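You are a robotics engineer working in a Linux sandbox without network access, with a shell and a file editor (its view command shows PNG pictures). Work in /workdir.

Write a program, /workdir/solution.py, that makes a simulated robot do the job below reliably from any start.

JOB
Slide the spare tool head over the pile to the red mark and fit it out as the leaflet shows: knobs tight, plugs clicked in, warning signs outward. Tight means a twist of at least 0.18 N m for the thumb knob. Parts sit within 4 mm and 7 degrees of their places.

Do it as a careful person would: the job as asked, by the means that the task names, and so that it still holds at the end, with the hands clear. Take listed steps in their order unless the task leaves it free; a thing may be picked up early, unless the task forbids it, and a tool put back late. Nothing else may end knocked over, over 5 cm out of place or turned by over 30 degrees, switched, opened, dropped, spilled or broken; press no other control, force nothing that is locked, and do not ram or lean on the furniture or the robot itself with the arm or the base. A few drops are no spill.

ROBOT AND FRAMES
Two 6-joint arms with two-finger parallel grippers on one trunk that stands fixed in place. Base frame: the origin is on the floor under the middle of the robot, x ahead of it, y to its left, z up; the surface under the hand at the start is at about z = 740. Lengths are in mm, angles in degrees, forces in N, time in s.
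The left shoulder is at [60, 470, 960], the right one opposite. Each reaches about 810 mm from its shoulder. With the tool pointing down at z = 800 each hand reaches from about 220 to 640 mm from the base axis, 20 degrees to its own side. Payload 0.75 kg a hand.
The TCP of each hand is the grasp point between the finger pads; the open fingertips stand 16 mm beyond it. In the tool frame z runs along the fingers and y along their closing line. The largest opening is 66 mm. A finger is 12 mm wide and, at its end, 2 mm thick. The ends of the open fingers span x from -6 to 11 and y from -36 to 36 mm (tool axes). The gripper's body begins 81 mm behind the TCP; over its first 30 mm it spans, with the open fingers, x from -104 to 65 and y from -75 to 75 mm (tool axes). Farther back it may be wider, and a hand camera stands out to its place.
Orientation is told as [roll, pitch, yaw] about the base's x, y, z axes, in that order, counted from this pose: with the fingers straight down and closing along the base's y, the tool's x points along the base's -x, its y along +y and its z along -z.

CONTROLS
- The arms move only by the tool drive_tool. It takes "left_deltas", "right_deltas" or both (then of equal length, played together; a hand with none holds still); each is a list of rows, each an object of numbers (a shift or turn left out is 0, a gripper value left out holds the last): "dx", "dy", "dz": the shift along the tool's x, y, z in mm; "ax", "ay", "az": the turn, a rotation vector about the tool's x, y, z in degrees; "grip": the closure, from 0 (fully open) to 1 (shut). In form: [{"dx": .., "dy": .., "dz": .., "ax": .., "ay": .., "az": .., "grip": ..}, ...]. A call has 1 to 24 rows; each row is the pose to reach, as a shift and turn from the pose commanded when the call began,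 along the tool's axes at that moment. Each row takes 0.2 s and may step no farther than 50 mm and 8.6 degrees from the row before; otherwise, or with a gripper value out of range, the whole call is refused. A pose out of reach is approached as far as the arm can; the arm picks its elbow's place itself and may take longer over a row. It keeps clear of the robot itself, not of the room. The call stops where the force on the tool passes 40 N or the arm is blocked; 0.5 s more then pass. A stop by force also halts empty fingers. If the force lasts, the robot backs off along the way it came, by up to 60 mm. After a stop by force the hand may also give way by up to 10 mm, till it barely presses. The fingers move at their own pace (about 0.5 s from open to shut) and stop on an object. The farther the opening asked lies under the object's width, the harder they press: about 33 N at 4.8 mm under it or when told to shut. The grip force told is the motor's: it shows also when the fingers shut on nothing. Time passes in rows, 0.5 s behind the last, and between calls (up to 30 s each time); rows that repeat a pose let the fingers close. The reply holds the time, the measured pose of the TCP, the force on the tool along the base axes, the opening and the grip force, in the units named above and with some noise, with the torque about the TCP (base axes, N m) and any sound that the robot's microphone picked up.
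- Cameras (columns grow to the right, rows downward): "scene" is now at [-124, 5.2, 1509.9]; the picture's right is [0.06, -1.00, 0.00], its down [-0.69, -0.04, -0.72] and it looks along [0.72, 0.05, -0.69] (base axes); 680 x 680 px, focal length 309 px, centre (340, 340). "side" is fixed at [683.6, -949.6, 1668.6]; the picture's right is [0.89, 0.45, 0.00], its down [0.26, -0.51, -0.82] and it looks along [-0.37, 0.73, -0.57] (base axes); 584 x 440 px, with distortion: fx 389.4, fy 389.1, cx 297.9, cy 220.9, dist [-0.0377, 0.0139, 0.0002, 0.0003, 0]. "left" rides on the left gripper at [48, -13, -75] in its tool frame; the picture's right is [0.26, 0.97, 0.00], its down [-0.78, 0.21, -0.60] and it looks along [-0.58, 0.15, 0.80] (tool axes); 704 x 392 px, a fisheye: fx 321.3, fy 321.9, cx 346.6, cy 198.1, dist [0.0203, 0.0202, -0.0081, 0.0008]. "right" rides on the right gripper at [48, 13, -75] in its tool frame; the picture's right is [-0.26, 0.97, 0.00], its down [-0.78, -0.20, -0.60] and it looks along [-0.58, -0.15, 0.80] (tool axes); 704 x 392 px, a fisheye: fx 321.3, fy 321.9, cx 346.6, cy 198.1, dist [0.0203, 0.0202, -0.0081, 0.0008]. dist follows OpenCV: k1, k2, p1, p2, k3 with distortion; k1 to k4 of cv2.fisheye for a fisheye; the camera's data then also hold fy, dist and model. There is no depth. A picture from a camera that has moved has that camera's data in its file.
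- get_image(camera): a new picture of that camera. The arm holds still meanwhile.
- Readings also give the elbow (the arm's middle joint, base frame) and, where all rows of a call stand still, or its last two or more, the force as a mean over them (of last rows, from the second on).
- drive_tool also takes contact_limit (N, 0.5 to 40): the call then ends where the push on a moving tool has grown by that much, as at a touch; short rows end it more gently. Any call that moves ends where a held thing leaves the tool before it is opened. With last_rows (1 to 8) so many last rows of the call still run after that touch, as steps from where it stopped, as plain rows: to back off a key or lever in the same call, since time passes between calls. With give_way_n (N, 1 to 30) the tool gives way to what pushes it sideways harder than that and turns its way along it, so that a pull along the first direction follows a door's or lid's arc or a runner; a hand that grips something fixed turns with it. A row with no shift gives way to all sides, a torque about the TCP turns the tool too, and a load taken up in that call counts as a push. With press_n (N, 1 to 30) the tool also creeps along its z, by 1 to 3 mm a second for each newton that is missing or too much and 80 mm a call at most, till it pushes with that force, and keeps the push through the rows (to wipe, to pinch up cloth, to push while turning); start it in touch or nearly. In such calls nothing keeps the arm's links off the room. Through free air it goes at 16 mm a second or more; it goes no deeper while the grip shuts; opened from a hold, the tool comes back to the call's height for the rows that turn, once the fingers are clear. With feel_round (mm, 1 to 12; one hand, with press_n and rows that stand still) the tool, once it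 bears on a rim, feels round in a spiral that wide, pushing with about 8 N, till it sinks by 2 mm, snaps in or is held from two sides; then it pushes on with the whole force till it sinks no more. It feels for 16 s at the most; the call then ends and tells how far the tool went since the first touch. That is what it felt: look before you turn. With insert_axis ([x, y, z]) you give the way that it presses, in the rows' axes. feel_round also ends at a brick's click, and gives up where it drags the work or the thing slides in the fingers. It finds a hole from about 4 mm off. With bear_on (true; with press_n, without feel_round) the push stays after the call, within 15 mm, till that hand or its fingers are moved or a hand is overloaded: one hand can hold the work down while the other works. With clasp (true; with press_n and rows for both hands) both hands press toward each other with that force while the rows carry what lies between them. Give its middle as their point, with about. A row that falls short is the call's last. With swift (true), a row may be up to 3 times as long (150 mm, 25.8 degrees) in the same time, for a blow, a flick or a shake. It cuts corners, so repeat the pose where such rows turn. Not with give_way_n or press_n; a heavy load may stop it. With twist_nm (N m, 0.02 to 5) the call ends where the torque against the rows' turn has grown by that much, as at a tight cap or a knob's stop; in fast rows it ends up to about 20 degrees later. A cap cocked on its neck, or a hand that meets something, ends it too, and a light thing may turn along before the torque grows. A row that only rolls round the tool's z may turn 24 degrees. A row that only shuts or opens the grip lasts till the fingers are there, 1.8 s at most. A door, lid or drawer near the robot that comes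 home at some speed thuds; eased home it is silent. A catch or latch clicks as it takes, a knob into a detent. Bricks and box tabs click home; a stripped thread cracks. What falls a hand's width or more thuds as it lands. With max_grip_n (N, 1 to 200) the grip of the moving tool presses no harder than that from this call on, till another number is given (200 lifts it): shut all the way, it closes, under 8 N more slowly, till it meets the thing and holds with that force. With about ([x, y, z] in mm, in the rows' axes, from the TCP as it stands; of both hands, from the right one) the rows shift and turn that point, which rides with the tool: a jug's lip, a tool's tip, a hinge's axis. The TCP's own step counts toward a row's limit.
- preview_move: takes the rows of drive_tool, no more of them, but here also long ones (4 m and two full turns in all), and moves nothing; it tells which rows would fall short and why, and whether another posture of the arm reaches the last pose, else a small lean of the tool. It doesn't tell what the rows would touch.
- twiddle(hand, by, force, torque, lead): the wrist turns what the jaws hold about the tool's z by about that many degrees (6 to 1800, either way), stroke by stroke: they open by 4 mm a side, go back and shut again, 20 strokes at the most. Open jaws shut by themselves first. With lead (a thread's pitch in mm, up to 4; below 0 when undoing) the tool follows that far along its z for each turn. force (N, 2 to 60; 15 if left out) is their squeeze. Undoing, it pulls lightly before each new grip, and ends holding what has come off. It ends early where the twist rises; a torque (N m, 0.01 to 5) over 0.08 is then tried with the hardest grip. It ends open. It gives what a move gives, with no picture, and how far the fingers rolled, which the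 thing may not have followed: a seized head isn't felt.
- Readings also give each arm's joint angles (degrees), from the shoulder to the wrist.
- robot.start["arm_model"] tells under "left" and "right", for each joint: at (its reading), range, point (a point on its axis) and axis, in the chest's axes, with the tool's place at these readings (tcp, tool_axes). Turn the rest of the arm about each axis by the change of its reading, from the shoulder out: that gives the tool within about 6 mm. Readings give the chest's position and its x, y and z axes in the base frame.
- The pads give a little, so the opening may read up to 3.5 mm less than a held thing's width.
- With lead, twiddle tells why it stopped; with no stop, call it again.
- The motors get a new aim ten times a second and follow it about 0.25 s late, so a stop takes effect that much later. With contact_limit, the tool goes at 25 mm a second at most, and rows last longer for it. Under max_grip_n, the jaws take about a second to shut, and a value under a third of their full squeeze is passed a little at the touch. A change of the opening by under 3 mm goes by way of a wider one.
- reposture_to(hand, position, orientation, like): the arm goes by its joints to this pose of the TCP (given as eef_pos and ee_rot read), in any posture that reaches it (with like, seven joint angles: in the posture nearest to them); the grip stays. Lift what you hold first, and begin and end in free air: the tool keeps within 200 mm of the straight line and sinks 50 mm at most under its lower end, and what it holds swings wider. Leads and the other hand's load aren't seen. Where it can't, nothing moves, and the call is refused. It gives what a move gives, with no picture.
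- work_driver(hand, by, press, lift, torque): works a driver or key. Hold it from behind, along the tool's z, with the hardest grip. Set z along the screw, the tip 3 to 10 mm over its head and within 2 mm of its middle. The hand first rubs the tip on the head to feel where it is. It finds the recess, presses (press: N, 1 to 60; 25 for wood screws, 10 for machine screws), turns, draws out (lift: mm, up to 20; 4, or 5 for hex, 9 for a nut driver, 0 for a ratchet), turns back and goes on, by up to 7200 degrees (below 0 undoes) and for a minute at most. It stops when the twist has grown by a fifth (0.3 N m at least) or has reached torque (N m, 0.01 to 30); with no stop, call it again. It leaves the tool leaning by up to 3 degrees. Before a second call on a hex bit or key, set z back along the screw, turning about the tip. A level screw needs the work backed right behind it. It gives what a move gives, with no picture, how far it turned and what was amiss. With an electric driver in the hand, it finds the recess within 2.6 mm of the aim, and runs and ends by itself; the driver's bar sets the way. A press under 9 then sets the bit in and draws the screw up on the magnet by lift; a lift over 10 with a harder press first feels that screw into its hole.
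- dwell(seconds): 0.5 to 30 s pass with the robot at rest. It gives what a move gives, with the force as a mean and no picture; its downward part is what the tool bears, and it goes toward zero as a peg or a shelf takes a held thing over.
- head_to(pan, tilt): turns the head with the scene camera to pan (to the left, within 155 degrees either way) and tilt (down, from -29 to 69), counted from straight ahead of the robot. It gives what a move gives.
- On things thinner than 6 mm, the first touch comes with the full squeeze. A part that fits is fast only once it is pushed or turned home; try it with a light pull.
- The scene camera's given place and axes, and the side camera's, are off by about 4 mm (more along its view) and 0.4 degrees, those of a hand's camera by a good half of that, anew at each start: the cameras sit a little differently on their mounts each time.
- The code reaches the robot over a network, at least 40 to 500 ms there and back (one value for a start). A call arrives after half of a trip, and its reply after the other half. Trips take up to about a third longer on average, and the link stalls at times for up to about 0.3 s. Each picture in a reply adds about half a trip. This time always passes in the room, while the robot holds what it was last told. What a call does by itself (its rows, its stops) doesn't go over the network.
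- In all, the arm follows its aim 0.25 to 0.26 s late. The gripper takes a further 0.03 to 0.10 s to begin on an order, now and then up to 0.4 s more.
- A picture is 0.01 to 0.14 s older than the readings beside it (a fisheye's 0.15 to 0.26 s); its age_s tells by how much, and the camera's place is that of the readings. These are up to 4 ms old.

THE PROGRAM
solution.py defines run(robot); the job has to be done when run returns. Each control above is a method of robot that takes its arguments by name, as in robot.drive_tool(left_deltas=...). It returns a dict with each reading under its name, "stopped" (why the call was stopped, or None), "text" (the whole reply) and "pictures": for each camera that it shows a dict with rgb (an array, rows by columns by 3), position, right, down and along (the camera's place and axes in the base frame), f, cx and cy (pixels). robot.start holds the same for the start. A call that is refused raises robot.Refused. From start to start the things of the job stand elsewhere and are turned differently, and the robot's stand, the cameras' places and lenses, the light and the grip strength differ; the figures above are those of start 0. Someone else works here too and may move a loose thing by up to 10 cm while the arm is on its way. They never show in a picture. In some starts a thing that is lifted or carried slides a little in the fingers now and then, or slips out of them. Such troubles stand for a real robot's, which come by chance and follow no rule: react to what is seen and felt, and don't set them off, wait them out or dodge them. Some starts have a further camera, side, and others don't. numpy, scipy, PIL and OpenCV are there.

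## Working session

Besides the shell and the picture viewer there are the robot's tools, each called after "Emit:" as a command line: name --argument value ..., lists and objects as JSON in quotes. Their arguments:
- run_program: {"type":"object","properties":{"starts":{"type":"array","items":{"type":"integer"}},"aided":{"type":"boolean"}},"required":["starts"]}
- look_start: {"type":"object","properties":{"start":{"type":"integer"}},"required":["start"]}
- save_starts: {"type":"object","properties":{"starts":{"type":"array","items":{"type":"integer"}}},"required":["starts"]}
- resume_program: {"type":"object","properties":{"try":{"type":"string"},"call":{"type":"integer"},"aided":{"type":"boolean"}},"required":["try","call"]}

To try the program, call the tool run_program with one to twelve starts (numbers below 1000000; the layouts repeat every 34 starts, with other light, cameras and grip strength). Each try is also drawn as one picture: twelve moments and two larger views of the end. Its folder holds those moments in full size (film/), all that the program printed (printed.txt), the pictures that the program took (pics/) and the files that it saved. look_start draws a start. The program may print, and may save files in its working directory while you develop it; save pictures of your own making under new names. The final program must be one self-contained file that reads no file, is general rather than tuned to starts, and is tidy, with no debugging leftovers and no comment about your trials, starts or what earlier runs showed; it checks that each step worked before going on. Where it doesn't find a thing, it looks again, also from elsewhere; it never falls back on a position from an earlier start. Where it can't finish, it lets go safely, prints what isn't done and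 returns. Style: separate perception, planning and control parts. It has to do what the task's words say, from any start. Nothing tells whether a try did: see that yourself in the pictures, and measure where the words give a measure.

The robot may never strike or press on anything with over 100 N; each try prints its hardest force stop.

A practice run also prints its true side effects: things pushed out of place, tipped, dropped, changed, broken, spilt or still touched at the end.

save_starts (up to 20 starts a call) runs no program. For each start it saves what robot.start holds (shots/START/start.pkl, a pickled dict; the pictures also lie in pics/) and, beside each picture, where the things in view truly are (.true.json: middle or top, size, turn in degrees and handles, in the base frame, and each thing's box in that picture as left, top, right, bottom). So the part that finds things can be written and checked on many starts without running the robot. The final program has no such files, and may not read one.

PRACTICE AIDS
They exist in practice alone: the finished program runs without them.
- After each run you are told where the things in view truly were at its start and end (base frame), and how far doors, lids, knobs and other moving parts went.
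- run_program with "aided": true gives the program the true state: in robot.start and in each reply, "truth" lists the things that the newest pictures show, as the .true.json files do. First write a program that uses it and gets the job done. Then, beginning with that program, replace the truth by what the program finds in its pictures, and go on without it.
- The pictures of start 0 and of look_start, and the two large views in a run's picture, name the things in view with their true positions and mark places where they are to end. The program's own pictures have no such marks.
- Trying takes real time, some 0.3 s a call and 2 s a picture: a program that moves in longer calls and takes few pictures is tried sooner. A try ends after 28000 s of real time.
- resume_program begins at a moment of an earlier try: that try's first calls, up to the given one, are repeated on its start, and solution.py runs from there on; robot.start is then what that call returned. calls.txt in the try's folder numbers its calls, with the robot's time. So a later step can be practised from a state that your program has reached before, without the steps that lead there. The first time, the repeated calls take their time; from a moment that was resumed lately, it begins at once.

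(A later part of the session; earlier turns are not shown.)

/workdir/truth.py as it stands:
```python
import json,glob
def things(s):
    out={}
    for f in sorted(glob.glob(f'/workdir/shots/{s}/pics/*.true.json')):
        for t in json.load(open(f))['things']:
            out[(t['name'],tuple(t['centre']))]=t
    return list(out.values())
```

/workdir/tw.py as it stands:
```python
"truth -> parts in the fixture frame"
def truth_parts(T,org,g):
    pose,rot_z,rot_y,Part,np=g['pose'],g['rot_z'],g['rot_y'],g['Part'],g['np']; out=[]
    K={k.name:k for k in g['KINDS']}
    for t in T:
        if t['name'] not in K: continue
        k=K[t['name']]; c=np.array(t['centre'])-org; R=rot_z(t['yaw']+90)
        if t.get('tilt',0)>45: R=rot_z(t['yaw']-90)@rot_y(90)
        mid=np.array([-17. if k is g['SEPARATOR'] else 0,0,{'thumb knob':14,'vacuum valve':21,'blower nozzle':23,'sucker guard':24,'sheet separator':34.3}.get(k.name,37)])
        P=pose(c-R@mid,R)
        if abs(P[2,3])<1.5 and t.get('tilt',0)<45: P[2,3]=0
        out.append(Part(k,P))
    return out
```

```bash
cd /workdir && wc -l src/* && cat mock.py
```

```text
    19 src/00_head.py
   252 src/10_geometry.py
    76 src/15_linkage.py
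    61 src/20_models.py
    72 src/22_fixture.py
   177 src/24_parts.py
   102 src/30_bench.py
   232 src/40_camera.py
   137 src/42_calibration.py
    89 src/44_parts_seen.py
   206 src/46_search.py
   510 src/50_planning.py
   127 src/52_sweeping.py
   209 src/60_arm.py
   435 src/70_hand.py
   317 src/80_job.py
  3021 total
"smoke test without the simulator: python mock.py START  (uses solution.py as built, vision replaced by belief)"
import sys,os,pickle,copy
S=int(sys.argv[1]); d=f'/tmp/mock_start{S}'; os.makedirs(d,exist_ok=True); src=open('/workdir/solution.py').read()
sys.path.insert(0,'/workdir'); os.chdir('/workdir')
from truth import things as _things
from tw import truth_parts as _tp
_T=_things(S); _LF=pickle.load(open('/workdir/leaflets.pkl','rb')); os.chdir(d)
i=src.find('# experiment harness'); i=i if i>0 else len(src)
exec(compile(src[:i],'/workdir/solution.py','exec'))
_good=lambda:Fit(np.eye(4),.8,150,np.eye(6)*.01)
fit_camera=lambda *a:None; head_shift=lambda *a:0
fit_standing=lambda v,p,*a:(p.pose,_good()); fit_offered=fit_seated=fit_standing; fit_held=lambda v,k,h,s:(h,_good())
Arm.SAG=Arm.PLAY_BY_LEVER=np.zeros(6); Arm.PLAY=np.full(6,1e-3); Arm.STIFFNESS=np.full(6,1e7); Arm._learn_bias=lambda *a:None
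class Mock:
    class Refused(Exception): pass
    def __init__(m):
        m.start=pickle.load(open(f'/workdir/shots/{S}/start.pkl','rb')); m.r={k:v for k,v in m.start.items() if k!='pictures'}; m.r.update(stopped=None,text=''); m.stop={}; m.T={}; m.mount={}
        for s in SIDES:
            m.T[s]=pose(m.r[s+'_eef_pos'],Rotation.from_euler('xyz',m.r[s+'_ee_rot'],degrees=True).as_matrix()@DOWNWARD); m.mount[s]=inverse(m.T[s])@View(m.start['pictures'][s]).read_pose; m.stop[s]=0
    def reply(m,s):
        m.r[s+'_eef_pos']=m.T[s][:3,3].tolist(); m.r[s+'_ee_rot']=Rotation.from_matrix(m.T[s][:3,:3]@DOWNWARD).as_euler('xyz',degrees=True).tolist(); m.r[s+'_moment']=-.5*m.T[s][:3,2]; m.r['time_s']+=1; return dict(m.r)
    def drive_tool(m,left_deltas=None,right_deltas=None,**k):
        s='left' if left_deltas else 'right'; R=(left_deltas or right_deltas); assert len(R)<=24; r=R[-1]
        m.T[s]=m.T[s]@pose((r['dx'],r['dy'],r['dz']),turn((r['ax'],r['ay'],r['az']))); m.r[s+'_width']=max(66*(1-r['grip']),m.stop[s]*(r['grip']>.99)); return m.reply(s)
    def reposture_to(m,hand,position,orientation,like):
        m.T[hand]=pose(position,Rotation.from_euler('xyz',orientation,degrees=True).as_matrix()@DOWNWARD); return m.reply(hand)
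    def get_image(m,camera):
        P=m.T[camera]@m.mount[camera]; return dict(pictures={camera:dict(m.start['pictures'][camera],position=P[:3,3],right=P[:3,0],down=P[:3,1],along=P[:3,2])})
M=Mock()
def _pre(name,f):
    g=getattr(Hand,name)
    def h(s,*a,**k): M.stop[s.side]=f(*a); return g(s,*a,**k)
    setattr(Hand,name,h)
_pre('_grip',lambda p,t,*a:p.kind.widths[t.grasp]); _pre('_stroke',lambda *a:30); _pre('slide',lambda *a:24)
_press=Arm.press
def _p(a,F,*x): r=_press(a,F,*x); a.clicked=bool(norm(F)); return r
Arm.press=_p
def _locate(j):
    h=[t for t in _T if t['name']=='spare tool head'][0]; org=np.array([h['centre'][0]+1,h['centre'][1]-1,740.]); j.bench.base=pose(-org)
    for H in j.hands.values(): H.calibration.start_from(np.eye(4)); H.anchor(pose(org)@H.rest); H.calibration.start_from(j.bench.base); j.busy=H
    j.bench.parts=_tp(_T,org,globals()); j.bench.leaflet=LEAFLET,_LF.get(S,pose((195,-100,0),rot_z(-3)))
def _again(j,parts,spread=0):
    for p in parts: p.pose=j.bench.settled(p.kind,p.pose,0) if not p.upright else p.pose
Job.locate=_locate; Job.survey=lambda j:None; Job.search_again=_again
exec(compile('\n'*src[:i].count('\n')+src[i:],'/workdir/solution.py','exec'))
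if 'save' in globals(): save=lambda *a,**k:0
run(M)
if os.path.exists('log.txt'): os.system(r"grep '^==\|^>>>\|^  File\|Error\|^real\|^hard' log.txt | cut -c1-120")
```

```bash
cd /workdir && cat src/80_job*
```

```text
# =============================================================================
# Control: the job
# =============================================================================

class Job:
    """Goes through the leaflet's steps with both hands, one hand at a time."""

    # For a hand's calibration: a point of the head (y outward), azimuth aside, lean and distance.
    GAZES = [((0, 0, 100), 0, 5, 260), ((-20, 90, 100), 35, 0, 220), ((0, -40, 100), -35, 20, 200),
             ((-20, 60, 100), -40, -10, 240), ((10, 0, 100), 40, 25, 170), ((-30, 40, 100), 0, -5, 170)]

    def __init__(self, robot):
        self.bench = Bench(np.eye(4))
        self.hands = {side: Hand(robot, side, self.bench) for side in SIDES}
        self.planners = [hand.planner for hand in self.hands.values()]
        self.busy = None            # the hand that is away from its rest
        self.unsure = []            # the parts that have to be looked for anew
        self.sought = []            # those that were last looked for
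        self.lookouts, self.cells = {}, None

    def use(self, side):
        hand = self.hands[side]
        if self.busy not in (None, hand):
            self.busy.park()
        self.busy = hand
        return hand

    # -- finding things --------------------------------------------------------------

    def locate(self):
        """Find the fixture; from then on all poses are in its frame."""
        for hand in self.hands.values():
            hand.anchor(hand.rest)
        for yaw, side in itertools.product((0, -15, 15), self.hands):
            hand = self.hands[side]
            for y, azimuth in ((250, -35), (150, -35), (300, -10), (150, 0), (50, -30)):
                hand.calibration.start_from(np.eye(4))
                hand.travel([pose((380, hand.outward * y, 1040), leaning(hand.outward * azimuth, 0))])
                if find_fixture(hand.picture(), hand.calibration, hand.joints, yaw):
                    self.bench.base, self.busy = hand.calibration.stand, hand
                    return
            hand.calibration.start_from(np.eye(4))
            hand.travel([hand.rest])
        raise Trouble("the spare tool head was not found")

    def calibrate(self, hand):
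        """Look at the head from several sides, to learn the arm's errors. Returns the views."""
        views, calibration = [], hand.calibration
        for target, aside, lean, distance in self.GAZES:
            for more in (0, 10, 20):
                tool = hand.planner.gaze(vec(*target) * (1, hand.outward, 1), aside * hand.outward,
                                         lean + more, distance)
                if hand.planner.can_hover(tool):
                    hand.go(tool)
                    views.append(hand.look())
                    hand.drift = np.eye(4)
                    break
        if sum(view.fit is not None for view in views) < 3:
            raise Trouble(f"the {hand.side} camera did not make out the head")
        calibration.seen_mount = calibration.mount
        for _ in range(2):
            for view in views:
                view.mount = calibration.seen_mount
            changes = [twist_between(calibration.mount, fit_mount(view)[0]) for view in views]
            calibration.seen_mount = nudged(calibration.mount, np.median(changes, 0), calibration.mount[:3, 3])
        self.bench.base = calibration.stand
        self.lookouts[hand.side] = Lookouts(hand.planner, views[-1], self.cells)
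        return views

    def overlook(self, side, wishes):
        """Take the view that shows most of the wished cells, and lessen the wishes by it."""
        lookouts = self.lookouts[side]
        number, _ = lookouts.best(wishes)
        hand = self.use(side)
        hand.set_opening(OPENING)
        hand.go(lookouts.tools[number])
        lookouts.used(number)
        wishes *= 1 - 0.6 * lookouts.shown[number]
        return hand.look()

    def survey(self):
        """Calibrate each hand, overlook the table with it, and find the leaflet and all parts."""
        cells = self.bench.ground(25).reshape(-1, 3) + 20 * UP
        self.cells = cells[(apply(inverse(self.bench.base), cells)[:, 0] < 810)
                           & (LEAFLET.distance(cells - (220, -80, 0)) > 0)]
        survey, wishes = Survey(self.bench), np.ones(len(self.cells), np.float32)
        for side in sorted(SIDES, key=lambda side: side != self.busy.side):
            if self.hands[side] is not self.busy:
                self.hands[side].calibration.start_from(self.bench.base)
            for view in self.calibrate(self.use(side)):
                survey.add(view)
            for _ in range(7):
                survey.add(self.overlook(side, wishes))
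        leaflet = survey.leaflet()
        if leaflet is not None:
            self.bench.leaflet = LEAFLET, leaflet
        self.search(survey, wishes)

    def search(self, survey, wishes):
        """Find the parts that are missing, or turn out to be, with more and more views."""
        bench = self.bench
        for effort in range(7):
            bench.parts = [part for part in bench.parts if part.seat is not None or not survey.lacks(part.thing)]
            for lying, kind in itertools.product((False, True) if effort else (False,), KINDS[::-1]):
                if survey.views and bench.missing(kind):
                    least = Survey.SURE - 0.025 * effort if lying else Survey.LIKELY
                    known = bench.things() + [bench.leaflet]
                    found = survey.find(kind, bench.missing(kind), known, lying, least, in_shade=effort > 1)
                    bench.parts += [Part(kind, where) for where in found]
            if not any(map(bench.missing, KINDS)):
                return
            merits = {side: self.lookouts[side].best(wishes)[1] for side in SIDES}
            merits[self.busy.side] *= 1.3
            for _ in range(3):
                survey.add(self.overlook(max(merits, key=merits.get), wishes))

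    def search_again(self, parts, spread=90):
        """Forget where some parts were, and look for what is missing, first of all near the first of them."""
        self.bench.parts = [part for part in self.bench.parts if part not in parts]
        self.sought = parts
        for lookouts in self.lookouts.values():
            lookouts.forget()
        near = closeness(self.cells, parts[0].middle, spread) if parts else np.ones(len(self.cells))
        self.search(Survey(self.bench, parts), np.float32(0.02 + near))
        for found, part in itertools.product(self.bench.parts, parts):
            if found.kind is part.kind and norm(found.middle - part.middle) < 8:
                found.mishaps = part.mishaps

    # -- checking --------------------------------------------------------------------

    def gazes(self, target):
        """Views of a point of the head from the front, with the nearer hand."""
        side = min(SIDES, key=lambda side: norm(self.hands[side].calibration.shoulder - target))
        hand = self.use(side)
        hand.set_opening(OPENING)
        ahead = heading(target - hand.calibration.shoulder)
        for aside, lean in ((-ahead, 25), (0, 15), (-ahead / 2, 35), (-1.5 * ahead, 15)):
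            tool = hand.planner.gaze(target, aside, lean, 190)
            if hand.planner.can_hover(tool):
                hand.go(tool)
                yield hand.look()

    def check(self, part, hand=None):
        """See that a part sits in its seat, and return its twist from there.

        A hand that is there already looks first, unless it sees the part edge-on.
        A part that sits badly counts as loose again.
        """
        tip, seen = pose(part.kind.tip), []
        first = [hand.look()] if hand and part.kind is not GUARD else []
        for view in itertools.chain(first, self.gazes(part.middle)):
            where, fit = fit_seated(view, part, self.bench.things(part))
            if part.kind is GUARD:
                where = Survey(self.bench, views=[view]).signs_shown(where)
            miss = twist_between(part.pose @ tip, where @ tip)
            good = norm(miss[:3]) < 2.8 and (np.abs(miss[3:]) < (5, 5, 25)).all() and part.fast >= part.kind.clicks
            if fit.support > SEEN and fit.count > 40:
                seen.append((fit.support + 0.1 * good, good, miss, where))
                if good and fit.support > 0.55:
                    return miss
        if not seen:
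            raise Lost(part, "is not in its seat")
        _, good, miss, where = best(seen)
        if good:
            return miss
        part.pose, part.seat, part.fast = where, None, False
        raise Trouble(f"the {part.kind.name} sits badly")

    def square(self, separator, skew):
        for _ in range(3):
            transfer = plan_squaring(self.planners, separator)
            if abs(skew) < 2.5 or transfer.cost == np.inf:
                return
            hand = self.use(transfer.side)
            hand.square(separator, transfer.take)
            skew = self.check(separator, hand)[5]

    # -- the steps -------------------------------------------------------------------

    def slide_head(self, slack):
        for _ in range(4):
            if abs(self.bench.head_miss) <= slack:
                return
            transfer = plan_slide(self.planners, self.bench.head_miss)
            if transfer.cost == np.inf:
                break
            self.use(transfer.side).slide(transfer.take)
        raise Trouble("the head does not stand at the mark")

    @contextlib.contextmanager
    def handling(self, part, transfer):
        """The hand that has taken the part, from where it was or from the other. Trouble counts against its grasp."""
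        hand = self.hands[transfer.side]
        try:
            if transfer.offer:
                with self.handling(part, transfer.offer) as giver:
                    giver.hold_out(transfer.offer.place)
                    try:
                        hand.take_over(giver, transfer)
                    finally:
                        self.busy = giver if giver.part else hand
            elif not hand.part:
                self.use(hand.side).take(part, transfer)
            yield hand
        except Trouble:
            part.mishaps[hand.side][transfer.grasp] += 1
            raise

    def put_away(self):
        """Put on the table what the busy hand holds, if anything."""
        hand, part = self.busy, self.busy.part
        if part:
            hand.raise_clear()
            transfer = plan_rest(self.planners, hand.side, part, hand.grasp)
            if transfer is None:
                raise Trouble(f"there is no room to put the {part.kind.name} down")
            self.relay(part, transfer)

    def relay(self, part, transfer):
        with self.handling(part, transfer) as hand:
            hand.stand(transfer.place, transfer.put)

    def deliver(self, part, seat, transfers):
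        """Make the first of the transfers: onto the table, or else into the seat."""
        if len(transfers) > 1:
            return self.relay(part, transfers[0])
        with self.handling(part, transfers[0]) as hand:
            hand.fit(seat, transfers[0].put)
            miss = self.check(part, hand)
            if part.kind is SEPARATOR:
                self.square(part, miss[5])

    def fetch(self, part, guard, transfers, sweep):
        """Do the next thing toward sweeping a part out from behind the frame with the guard."""
        ahead = ahead_in_lane(self.bench, part, sweep.side)
        for other in ahead:
            transfer = Delivery(self.planners, other).aside()
            if transfer.cost < np.inf:
                return self.relay(other, transfer)
        if len(transfers) > 1:
            return self.relay(guard, transfers[0])
        with self.handling(guard, transfers[0]) as hand:
            hand.sweep(sweep)
            self.unsure += [part, *ahead]
            part.pose = shifted(part.pose, (0, (guard.middle - part.middle)[1] + 30 * hand.outward, 0))

    def advance(self, kind):
        """Do the next thing for the parts of a kind. False when there is nothing more to be done."""
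        self.put_away()
        if self.unsure:
            parts, self.unsure = self.unsure, []
            self.search_again(parts)
        slack = [part for part in self.bench.parts if part.kind is KNOB and part.seat is not None and not part.fast]
        if slack:
            stroke = plan_stroke(self.planners, slack[0])
            if stroke.cost < np.inf:
                self.use(stroke.side).tighten(slack[0], stroke)
            return stroke.cost < np.inf
        self.slide_head(2.5)
        if plan := plan_step(self.planners, kind):
            self.deliver(*plan)
            return True
        for part in self.bench.loose(kind):
            if plan := plan_sweep(self.planners, part):
                self.fetch(part, *plan)
                return True
        return False

    def fit_all(self, kind):
        spreads = [150, 400]
        for _ in range(26):
            try:
                if not self.advance(kind):
                    if not (self.bench.missing(kind) and spreads):
                        return
                    self.search_again(self.sought, spreads.pop(0))
            except Trouble as trouble:
                print(f"Trying again: {trouble}.")
                self.unsure += [trouble.part] if isinstance(trouble, Lost) else []

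    def undone(self, kinds=KINDS):
        """What is still to be done, in words."""
        left = [f"{len(self.bench.free_seats(kind))} x {kind.name} not fitted"
                for kind in kinds if self.bench.free_seats(kind)]
        return left + [f"a {part.kind.name} is not fast" for part in self.bench.parts
                       if part.kind in kinds and part.seat is not None and not part.fast
                       and (part.kind is KNOB or part.kind.clicks)]

    def work(self):
        self.locate()
        self.survey()
        self.slide_head(1.5)
        for step in STEPS:
            for kind in step:
                self.fit_all(kind)
            if self.undone(step):
                break
        self.slide_head(1.8)

    def withdraw(self):
        """Put down what is still held, and draw the hand clear of the work."""
        if self.busy:
            self.put_away()
            self.busy.park()


def run(robot):
    job = Job(robot)
    for stage in (job.work, job.withdraw):
        try:
            stage()
        except (Trouble, robot.Refused) as trouble:
            print(f"Stopped: {trouble}.")
    undone = ["the head is not at the mark"] * bool(abs(job.bench.head_miss) > 3) + job.undone()
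    print("Not done: " + "; ".join(undone) + "." if undone else "The head stands at the mark and is fitted out.")
```

```bash
cd /workdir && cat src/70_hand*
```

```text
# =============================================================================
# Control: a hand that looks, takes, carries and fits parts
# =============================================================================

SEEN = 0.35                 # the least share of a part's edges that a picture has to bear out
BITING, TIGHT = 0.2, 0.29   # N m that the wrist reads, its own friction included, as a knob seats and once it is tight
SEARCH = vec(*[radius * rot_z(angle)[:, 0] for radius, count in ((0.0, 2), (1.0, 6), (2.0, 9))
               for angle in np.arange(count) * 360 / count])     # where a hole is tried, from where it is seen


class Lost(Trouble):
    """A part is not where it was believed."""

    def __init__(self, part, how):
        super().__init__(f"the {part.kind.name} {how}")
        self.part = part


class Hand(Arm):
    """An arm with its camera and planner, and the part that it holds.

    A place is given as a function that tells its pose, since seats ride with the head.
    """

    def __init__(self, robot, side, bench):
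        super().__init__(robot, side)
        self.bench, self.planner = bench, Planner(side, self.calibration, bench)
        self.part, self.hold = None, None       # the held part and its pose in the tool's frame
        self.grasp, self.held_width = 0, 0.0

    # -- looking and moving about ------------------------------------------------

    def look(self):
        """Take a picture, and learn from the fixture in it where the hand and the head truly are."""
        self._follow()
        view, bench = self.picture(), self.bench
        start, doubt = view.pose, self.calibration.doubt(self.joints)
        view.fit = fit_camera(view, bench.fixture(), bench.part_things(), doubt)
        shift = head_shift(view, bench.head, bench.things()[1:])
        if shift:
            bench.move_head(shift)
            view.pose = start
            view.fit = fit_camera(view, bench.fixture(), bench.part_things(), doubt)
        if view.fit:
            self.calibration.learn(self.joints, view.pose, view.fit.covariance)
            self.drift = view.pose @ inverse(self.calibration.camera(self.joints))
        return view

    def _follow(self):
        if self.part:
            self.part.pose = self.tool @ self.hold

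    def drive(self, aims, **options):
        done = super().drive(aims, **options)
        self._follow()
        if self.part and self.width < self.held_width - min(3.0, 0.6 * self.held_width):
            part, self.part = self.part, None
            raise Lost(part, f"slipped out of the {self.side} hand")
        return done

    @property
    def shape(self):
        return hand_at(self.side, self.tool, self.width)

    def go(self, goal, obstacles=()):
        """Travel to a pose by a clear way."""
        if self.adrift:
            self.anchor(self.tool)
        load = apply(self.hold, self.part.kind.skin) if self.part else None
        route = self.planner.route(self.tool, goal, self.width, [*self.bench.things(self.part), *obstacles], load)
        if norm(goal[:3, 3] - self.tool[:3, 3]) > 60:
            self.drift = np.eye(4)
        if not self.travel(route, pace=25 if self.part else 45):
            raise Trouble(f"the {self.side} hand was stopped on its way")

    @property
    def rest(self):
        return self.bench.base @ pose((330, self.outward * 500, 1060), leaning(self.outward * 5, 10))

    def park(self, obstacles=()):
        if norm(self.tool[:3, 3] - self.rest[:3, 3]) > 40:
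            self.go(self.rest, obstacles)

    def back_off(self, stance, fence=False):
        """Let go without strain, and draw the open hand away.

        fence: the fingers first open just a little, so that a part cannot topple as it comes to rest.
        """
        self.press(0 * UP, 2)
        self.part = None
        if fence:
            self.set_opening(min(self.width + 5.5, stance.opening))
        self.set_opening(stance.opening)
        self.line(shifted(self.tool, stance.way_out))

    # -- the head ------------------------------------------------------------------

    def slide(self, stance):
        """Take the head's red handle and move it along its rails to the mark."""
        self.set_opening(stance.opening)
        self.go(stance.outside)
        self.look()
        handle = apply(stance.tool, PINCH)
        handle[1] = apply(self.bench.head, HANDLE)[1]
        self.line(shifted(stance.tool, handle - apply(stance.tool, PINCH)))
        self.settle(handle, PINCH, vec(1, 1, 3))
        self.set_opening(0, 20)
        start = apply(self.tool, PINCH)
        self.settle(start + (0, self.bench.head_miss, 0), PINCH, vec(3, 0.4, 3))
        self.bench.move_head((apply(self.tool, PINCH) - start)[1])
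        self.back_off(stance)
        self.look()

    # -- taking ----------------------------------------------------------------------

    def take(self, part, transfer):
        """Pinch the part and lift it."""
        stance = transfer.take
        self.set_opening(stance.opening)
        self.go(stance.outside)
        grasp = inverse(part.pose) @ stance.tool
        self._sight(part, 3.0)
        self.line(part.pose @ grasp)
        try:
            self._sight(part, 1.5)
            self.settle(apply(part.pose @ grasp, PINCH), PINCH, vec(0.7, 0.7, 1.2))
            flat = part.kind.topples and self._lowest(stance.tool) < 4.0
            if flat:        # it is pinched with the fingertips bearing lightly on the table
                self.glide(-(self._lowest(self.tool) + 2.0) * UP, pace=2.5)
                self.touch_down(9)
            low, depth = self.tool, self.bench.depth(part.kind, part.pose)
            before = self._grip(part, transfer, 0 if flat else 3 + max(0.0, depth))
            if not self._rise(low[2, 3] + max(LIFT, depth + 18)):
                self.line(low)
                raise Lost(part, "is stuck")
        except Trouble:
            self.back_off(stance)
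            raise
        turned = norm(twist_between(before, self.hold)[3:]) > 5
        self.watch_hold(*[before, blend(before, self.hold, 0.5)] * turned)

    def take_over(self, giver, transfer):
        """Pinch the part that the other hand holds out. That one then lets go, and goes to its rest."""
        part, stance = giver.part, transfer.take
        grasp = part.kind.grasps[transfer.grasp]
        bite = FINGERTIP - apply(inverse(grasp), part.kind.sites[transfer.grasp])[2]
        grasp = grasp @ pose(max(0.0, 4.5 - bite) * UP)
        self.set_opening(stance.opening)
        self.go(stance.outside, giver.shape)
        try:
            for back, doubt in ((35, 5.0), (12, 2.0), (0, 1.5)):
                self.line(part.pose @ grasp @ pose(-back * UP))
                where, fit = fit_offered(self.picture(), part, giver.shape, doubt)
                if fit.support < SEEN:
                    raise Trouble(f"the {self.side} hand does not make out the {part.kind.name} held out to it")
                part.pose = where
            across = self.tool[:3, 1]       # the shutting fingers may push it into the other hand, but not out of it
            self.settle(apply(part.pose @ grasp, PINCH) - across * (across @ giver.tool[:3, 2]), PINCH, vec(1, 1, 1))
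            self._grip(part, transfer)
        except Trouble:
            self.back_off(stance)
            self.park(giver.shape)
            raise
        giver.part = None
        if self.adrift:
            giver.command, giver.adrift = giver.read_tool, True
        giver.back_off(transfer.offer.put)
        giver.park(self.shape)
        self.watch_hold()

    def _lowest(self, tool):
        return apply(tool, finger_skins(self.width))[:, 2].min()

    def _grip(self, part, transfer, rise=0.0):
        """Shut the fingers on a part, and return its pose in the tool's frame as it was before.

        A part that is askew to them is first raised by rise, to turn to the pads.
        """
        before = inverse(self.tool) @ part.pose
        width, widest = part.kind.widths[transfer.grasp], transfer.take.width + 4
        self.set_opening(0, 5)
        if rise and width + 0.6 < self.width < widest:
            self.glide(rise * UP)
            for squeeze in (8, 12, 18):
                self.set_opening(0, squeeze)
        self.set_opening(0, 200)
        if not max(1.0, width - 4) < self.width < widest:
            raise Lost(part, "was missed by the fingers")
        self.part, self.hold = part, centred(before, part.kind, transfer.grasp)
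        self.grasp, self.held_width = transfer.grasp, min(self.width, width - 1)
        return before

    def _rise(self, height):
        """Lift the hand, making up for the sag under its load. False if it is held down."""
        self.glide((height - self.tool[2, 3]) * UP)
        if self.tool[2, 3] < height - 8:
            self.glide(min(15.0, height - self.tool[2, 3]) * UP)
        return self.tool[2, 3] > height - 14

    def _sight(self, part, doubt):
        """See where the part is now, unless something hides it from here."""
        where, fit = fit_standing(self.look(), part, self.bench.things(part), doubt)
        if fit.count >= 15:
            if fit.support < SEEN:
                raise Lost(part, "is not where it was")
            part.pose = where

    def watch_hold(self, *guesses):
        """See how the part lies between the fingers."""
        view, things = self.look(), self.bench.things(self.part)
        hold, fit = max((fit_held(view, self.part.kind, guess, things) for guess in (self.hold, *guesses)),
                        key=lambda pair: pair[1].support)
        if fit.support > SEEN:
            self.hold = hold
        self._follow()

    # -- putting ---------------------------------------------------------------------

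    def bring(self, place, tool, height):
        """Carry the part till it hangs straight, at a height over its place. False if it will not."""
        kind = self.part.kind
        for _ in range(5):
            goal = shifted(holding(kind, place(), self.hold, tool), height * UP)
            miss = twist_between(self.tool, goal)
            if (angle_between(goal[:3, 2], tool[:3, 2]) > 25 or self.planner.strain(goal, 1.1) == np.inf
                    or min(self.planner.room(goal, self.width, self.bench.things(self.part))) < 1):
                return False
            if norm(miss[:3]) > 30:
                self.go(goal)
            elif norm(miss[3:] * (1, 1, 2 if kind is GUARD else 1)) > 1.2:
                self.line(goal)
            else:
                return True
            self.watch_hold()
        return norm(miss[3:]) < 2.5

    def tip_miss(self, place):
        """Where the held part's tip is, from where it is to end."""
        tip = self.part.kind.tip
        return apply(self.tool @ self.hold, tip) - apply(place(), tip)

    def height_over(self, place):
        """How far the held part has still to sink, at the end that is higher."""
        toes = self.part.kind.toes
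        return (apply(self.tool @ self.hold, toes) - apply(place(), toes))[:, 2].max()

    def shift_tip(self, place, offset, pace=5):
        self.glide(offset - self.tip_miss(place), apply(self.hold, self.part.kind.tip), pace)

    def settle_tip(self, place, offset, slack=0.35):
        tip = self.part.kind.tip
        self.settle(apply(place(), tip) + offset, apply(self.hold, tip), vec(slack, slack, 1.2))

    def stand(self, spot, stance):
        """Stand or lay the part on the table, as straight as its hold allows."""
        part = self.part
        if not self.bring(lambda: spot, stance.tool, 12):
            self.go(shifted(stance.tool, 20 * UP))
            self.watch_hold()
        for height in (4.5, 1.7):
            lowest = min(apply(part.pose, part.kind.skin)[:, 2].min(), self._lowest(self.tool) + 1.0)
            self.settle(apply(self.tool, PINCH) + (height - lowest) * UP, PINCH, vec(3, 3, 0.8))
        self.back_off(stance, fence=True)
        if spot[2, 2] > 0.9:
            part.pose = pose(part.pose[:3, 3] * (1, 1, 0), aligning(part.pose[:3, 2], UP) @ part.pose[:3, :3])
        else:
            part.pose = self.bench.settled(part.kind, part.pose, 0)

    def hold_out(self, place):
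        """Bring the part to a pose in the air, for the other hand."""
        self.go(place @ inverse(self.hold))
        self.watch_hold()

    def raise_clear(self):
        """Raise the held part clear of the head."""
        self.line(shifted(self.tool, np.clip(PLATE_TOP + 25 - self.part.pose[2, 3], 15, 90) * UP))
        self.watch_hold()

    def _enter(self, place, stance):
        """Set the part's tip into its hole, or onto its stud. Returns the offset that did it.

        The hold is judged beforehand, where the tip does not merge with the hole's wall.
        """
        kind = self.part.kind
        depth = min(5.0, kind.entry - kind.short + 1)

        def before():
            return shifted(place() @ kind.slant, kind.lead_in)

        for attempt, aside in enumerate(SEARCH * vec(0.6, 2.3, 0) if kind is GUARD else SEARCH):
            if attempt:
                self.shift_tip(place, kind.high * UP + kind.lead_in + aside)
                self.watch_hold()
            if not self.bring(before, stance.tool, kind.high):
                raise Trouble(f"the {kind.name} has slid too far in the fingers")
            over = (kind.entry + 3) * UP + aside
            self.settle_tip(place, over)
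            self.look()
            self.settle_tip(place, over)
            self.shift_tip(place, (kind.entry - depth) * UP + aside, pace=2.5)
            self.watch_hold()
            if self.height_over(place) < kind.entry - depth / 2:
                return self.tip_miss(place) * (1, 1, 0)
            self.shift_tip(place, over + UP)
        raise Trouble(f"the {kind.name} did not go in")

    def fit(self, seat, stance):
        """Put the held part into one of its seats on the head, and let it go."""
        part, kind = self.part, self.part.kind

        def place():
            return self.bench.seat(kind, seat)

        try:
            self._insert(place, stance)
        except Lost:
            if norm((part.pose - place())[:2, 3]) > 6:      # else it may have slid into its seat
                self.back_off(stance)
                raise
        self.back_off(stance)
        part.pose, part.seat, part.fast = shifted(place(), THREAD * UP * (kind is KNOB)), seat, self.clicked

    def _insert(self, place, stance):
        kind = self.part.kind
        for _ in range(3):
            self.clicked = False
            aside = self._enter(place, stance)
            if self._push_home(place, aside):
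                return
            self.shift_tip(place, kind.high * UP + aside)
            self.watch_hold()
        raise Trouble(f"the {kind.name} did not go home")

    def _push_home(self, place, aside):
        """Lower the part that has entered. True once it has clicked in, or is deep enough to be let go.

        Fingers that are nearly level would slide off a plug as they press. It is let go, to be taken anew.
        """
        kind = self.part.kind
        while self.tip_miss(place)[2] > kind.short + 1.5 and not self.clicked:
            height = self.tip_miss(place)[2]
            self.shift_tip(place, max(kind.short, height - 15) * UP + aside)
            if self.tip_miss(place)[2] > height - 1:
                break
        if kind is GUARD:       # it swings in the fingers where one end is held up
            self.watch_hold()
        if not kind.clicks:
            return self.height_over(place) < kind.short + 4
        if angle_between(self.tool[:3, 2], -UP) > 62:
            return self.tip_miss(place)[2] < kind.entry / 2
        for force in (6, 12, 18, 24):
            if not self.clicked:
                self.press(-force * UP)
        return self.clicked

    def square(self, separator, stance):
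        """Push a separator's web flat against the plate's edge, which turns it straight."""
        self.set_opening(2)
        self.go(stance.outside)
        self.look()
        self.line(stance.tool)
        self.settle(apply(stance.tool, PINCH), PINCH, vec(2, 1, 1.5))
        x, _, z = apply(inverse(separator.pose) @ self.tool, finger_skins(self.width)).T
        self.glide(vec(WEB_FLUSH - x[z < SEPARATOR.height].max(), 0, 0), pace=2.5)
        self.press(vec(3, 0, 0))
        self.line(stance.tool)
        self.line(stance.outside)

    def sweep(self, plan):
        """Draw the held guard along the lane behind the frame."""
        for _ in range(2):
            way_in, way_out, cost = plan.path(self.hold)
            if cost == np.inf:
                raise Trouble("the sucker guard has slid too far in the fingers")
            self.go(way_in[0])
            self.watch_hold()
        self.travel(way_in, pace=12)
        self.look()
        self.travel(way_out, pace=3)

    # -- tightening ------------------------------------------------------------------

    def tighten(self, knob, stroke):
        """Turn a knob down its stud, stroke by stroke, till it takes the twist."""
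        planned, middle = knob.pose[:3, 3].copy(), len(stroke.tools) // 2

        def path():
            return pose(knob.pose[:3, 3] - planned) @ stroke.tools

        self.set_opening(stroke.OPENING)
        self.go(shifted(path()[middle], 25 * UP))
        self.look()
        self.line(path()[middle])
        try:
            self.travel(path()[middle::-1], swift=True)
            for _ in range(3 + int(3000 / stroke.sweep)):
                self._sight_knob(knob)
                knob.fast = self._stroke(knob, path(), stroke)
                self.set_opening(stroke.OPENING)
                if knob.fast:
                    return
                self.travel(path()[::-1], swift=True)
            raise Trouble("a thumb knob did not come tight")
        finally:
            self.set_opening(stroke.OPENING)
            self.line(shifted(self.tool, 30 * UP))

    def _sight_knob(self, knob):
        where, fit = fit_seated(self.look(), knob, self.bench.things(knob))
        height = where[2, 3] - self.bench.seat(KNOB, knob.seat)[2, 3]
        if fit.support > SEEN and -1.5 < height < THREAD + 3:
            knob.pose[2, 3] = where[2, 3]

    def _stroke(self, knob, tools, stroke):
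        """Grip the knob and turn it along the poses. True once the twist is that of a tight knob."""
        axis = PINCH * (0, 0, 1)
        self.settle(apply(tools[0], axis), axis, vec(0.6, 0.6, 1.2))
        self.set_opening(0, 200)
        if abs(self.width - KNOB.widths[0]) > 4.5:
            raise Lost(knob, "is not on its stud")
        room = max(0.0, knob.pose[2, 3] - self.bench.seat(KNOB, knob.seat)[2, 3])
        sinks = np.minimum(np.arange(len(tools)) * stroke.STEP / 360 * KNOB_PITCH, room)
        knob.pose[2, 3] -= sinks[-1]
        helix = [shifted(tool, -sink * UP) for tool, sink in zip(tools, sinks)]
        twists, done = [], 1
        while done < len(helix):
            count = 1 if twists else 3 if room - sinks[done] < 1.3 else 16
            self.travel(helix[done:done + count], force=-2 * UP)
            done += count
            twists = twists + [self.twist] if self.twist > BITING and room < 3.5 else []
            if len(twists) > 1 and np.mean(twists[-2:]) > TIGHT + 0.06 or len(twists) > 3 and np.mean(twists) > TIGHT:
                return True
        return False
```

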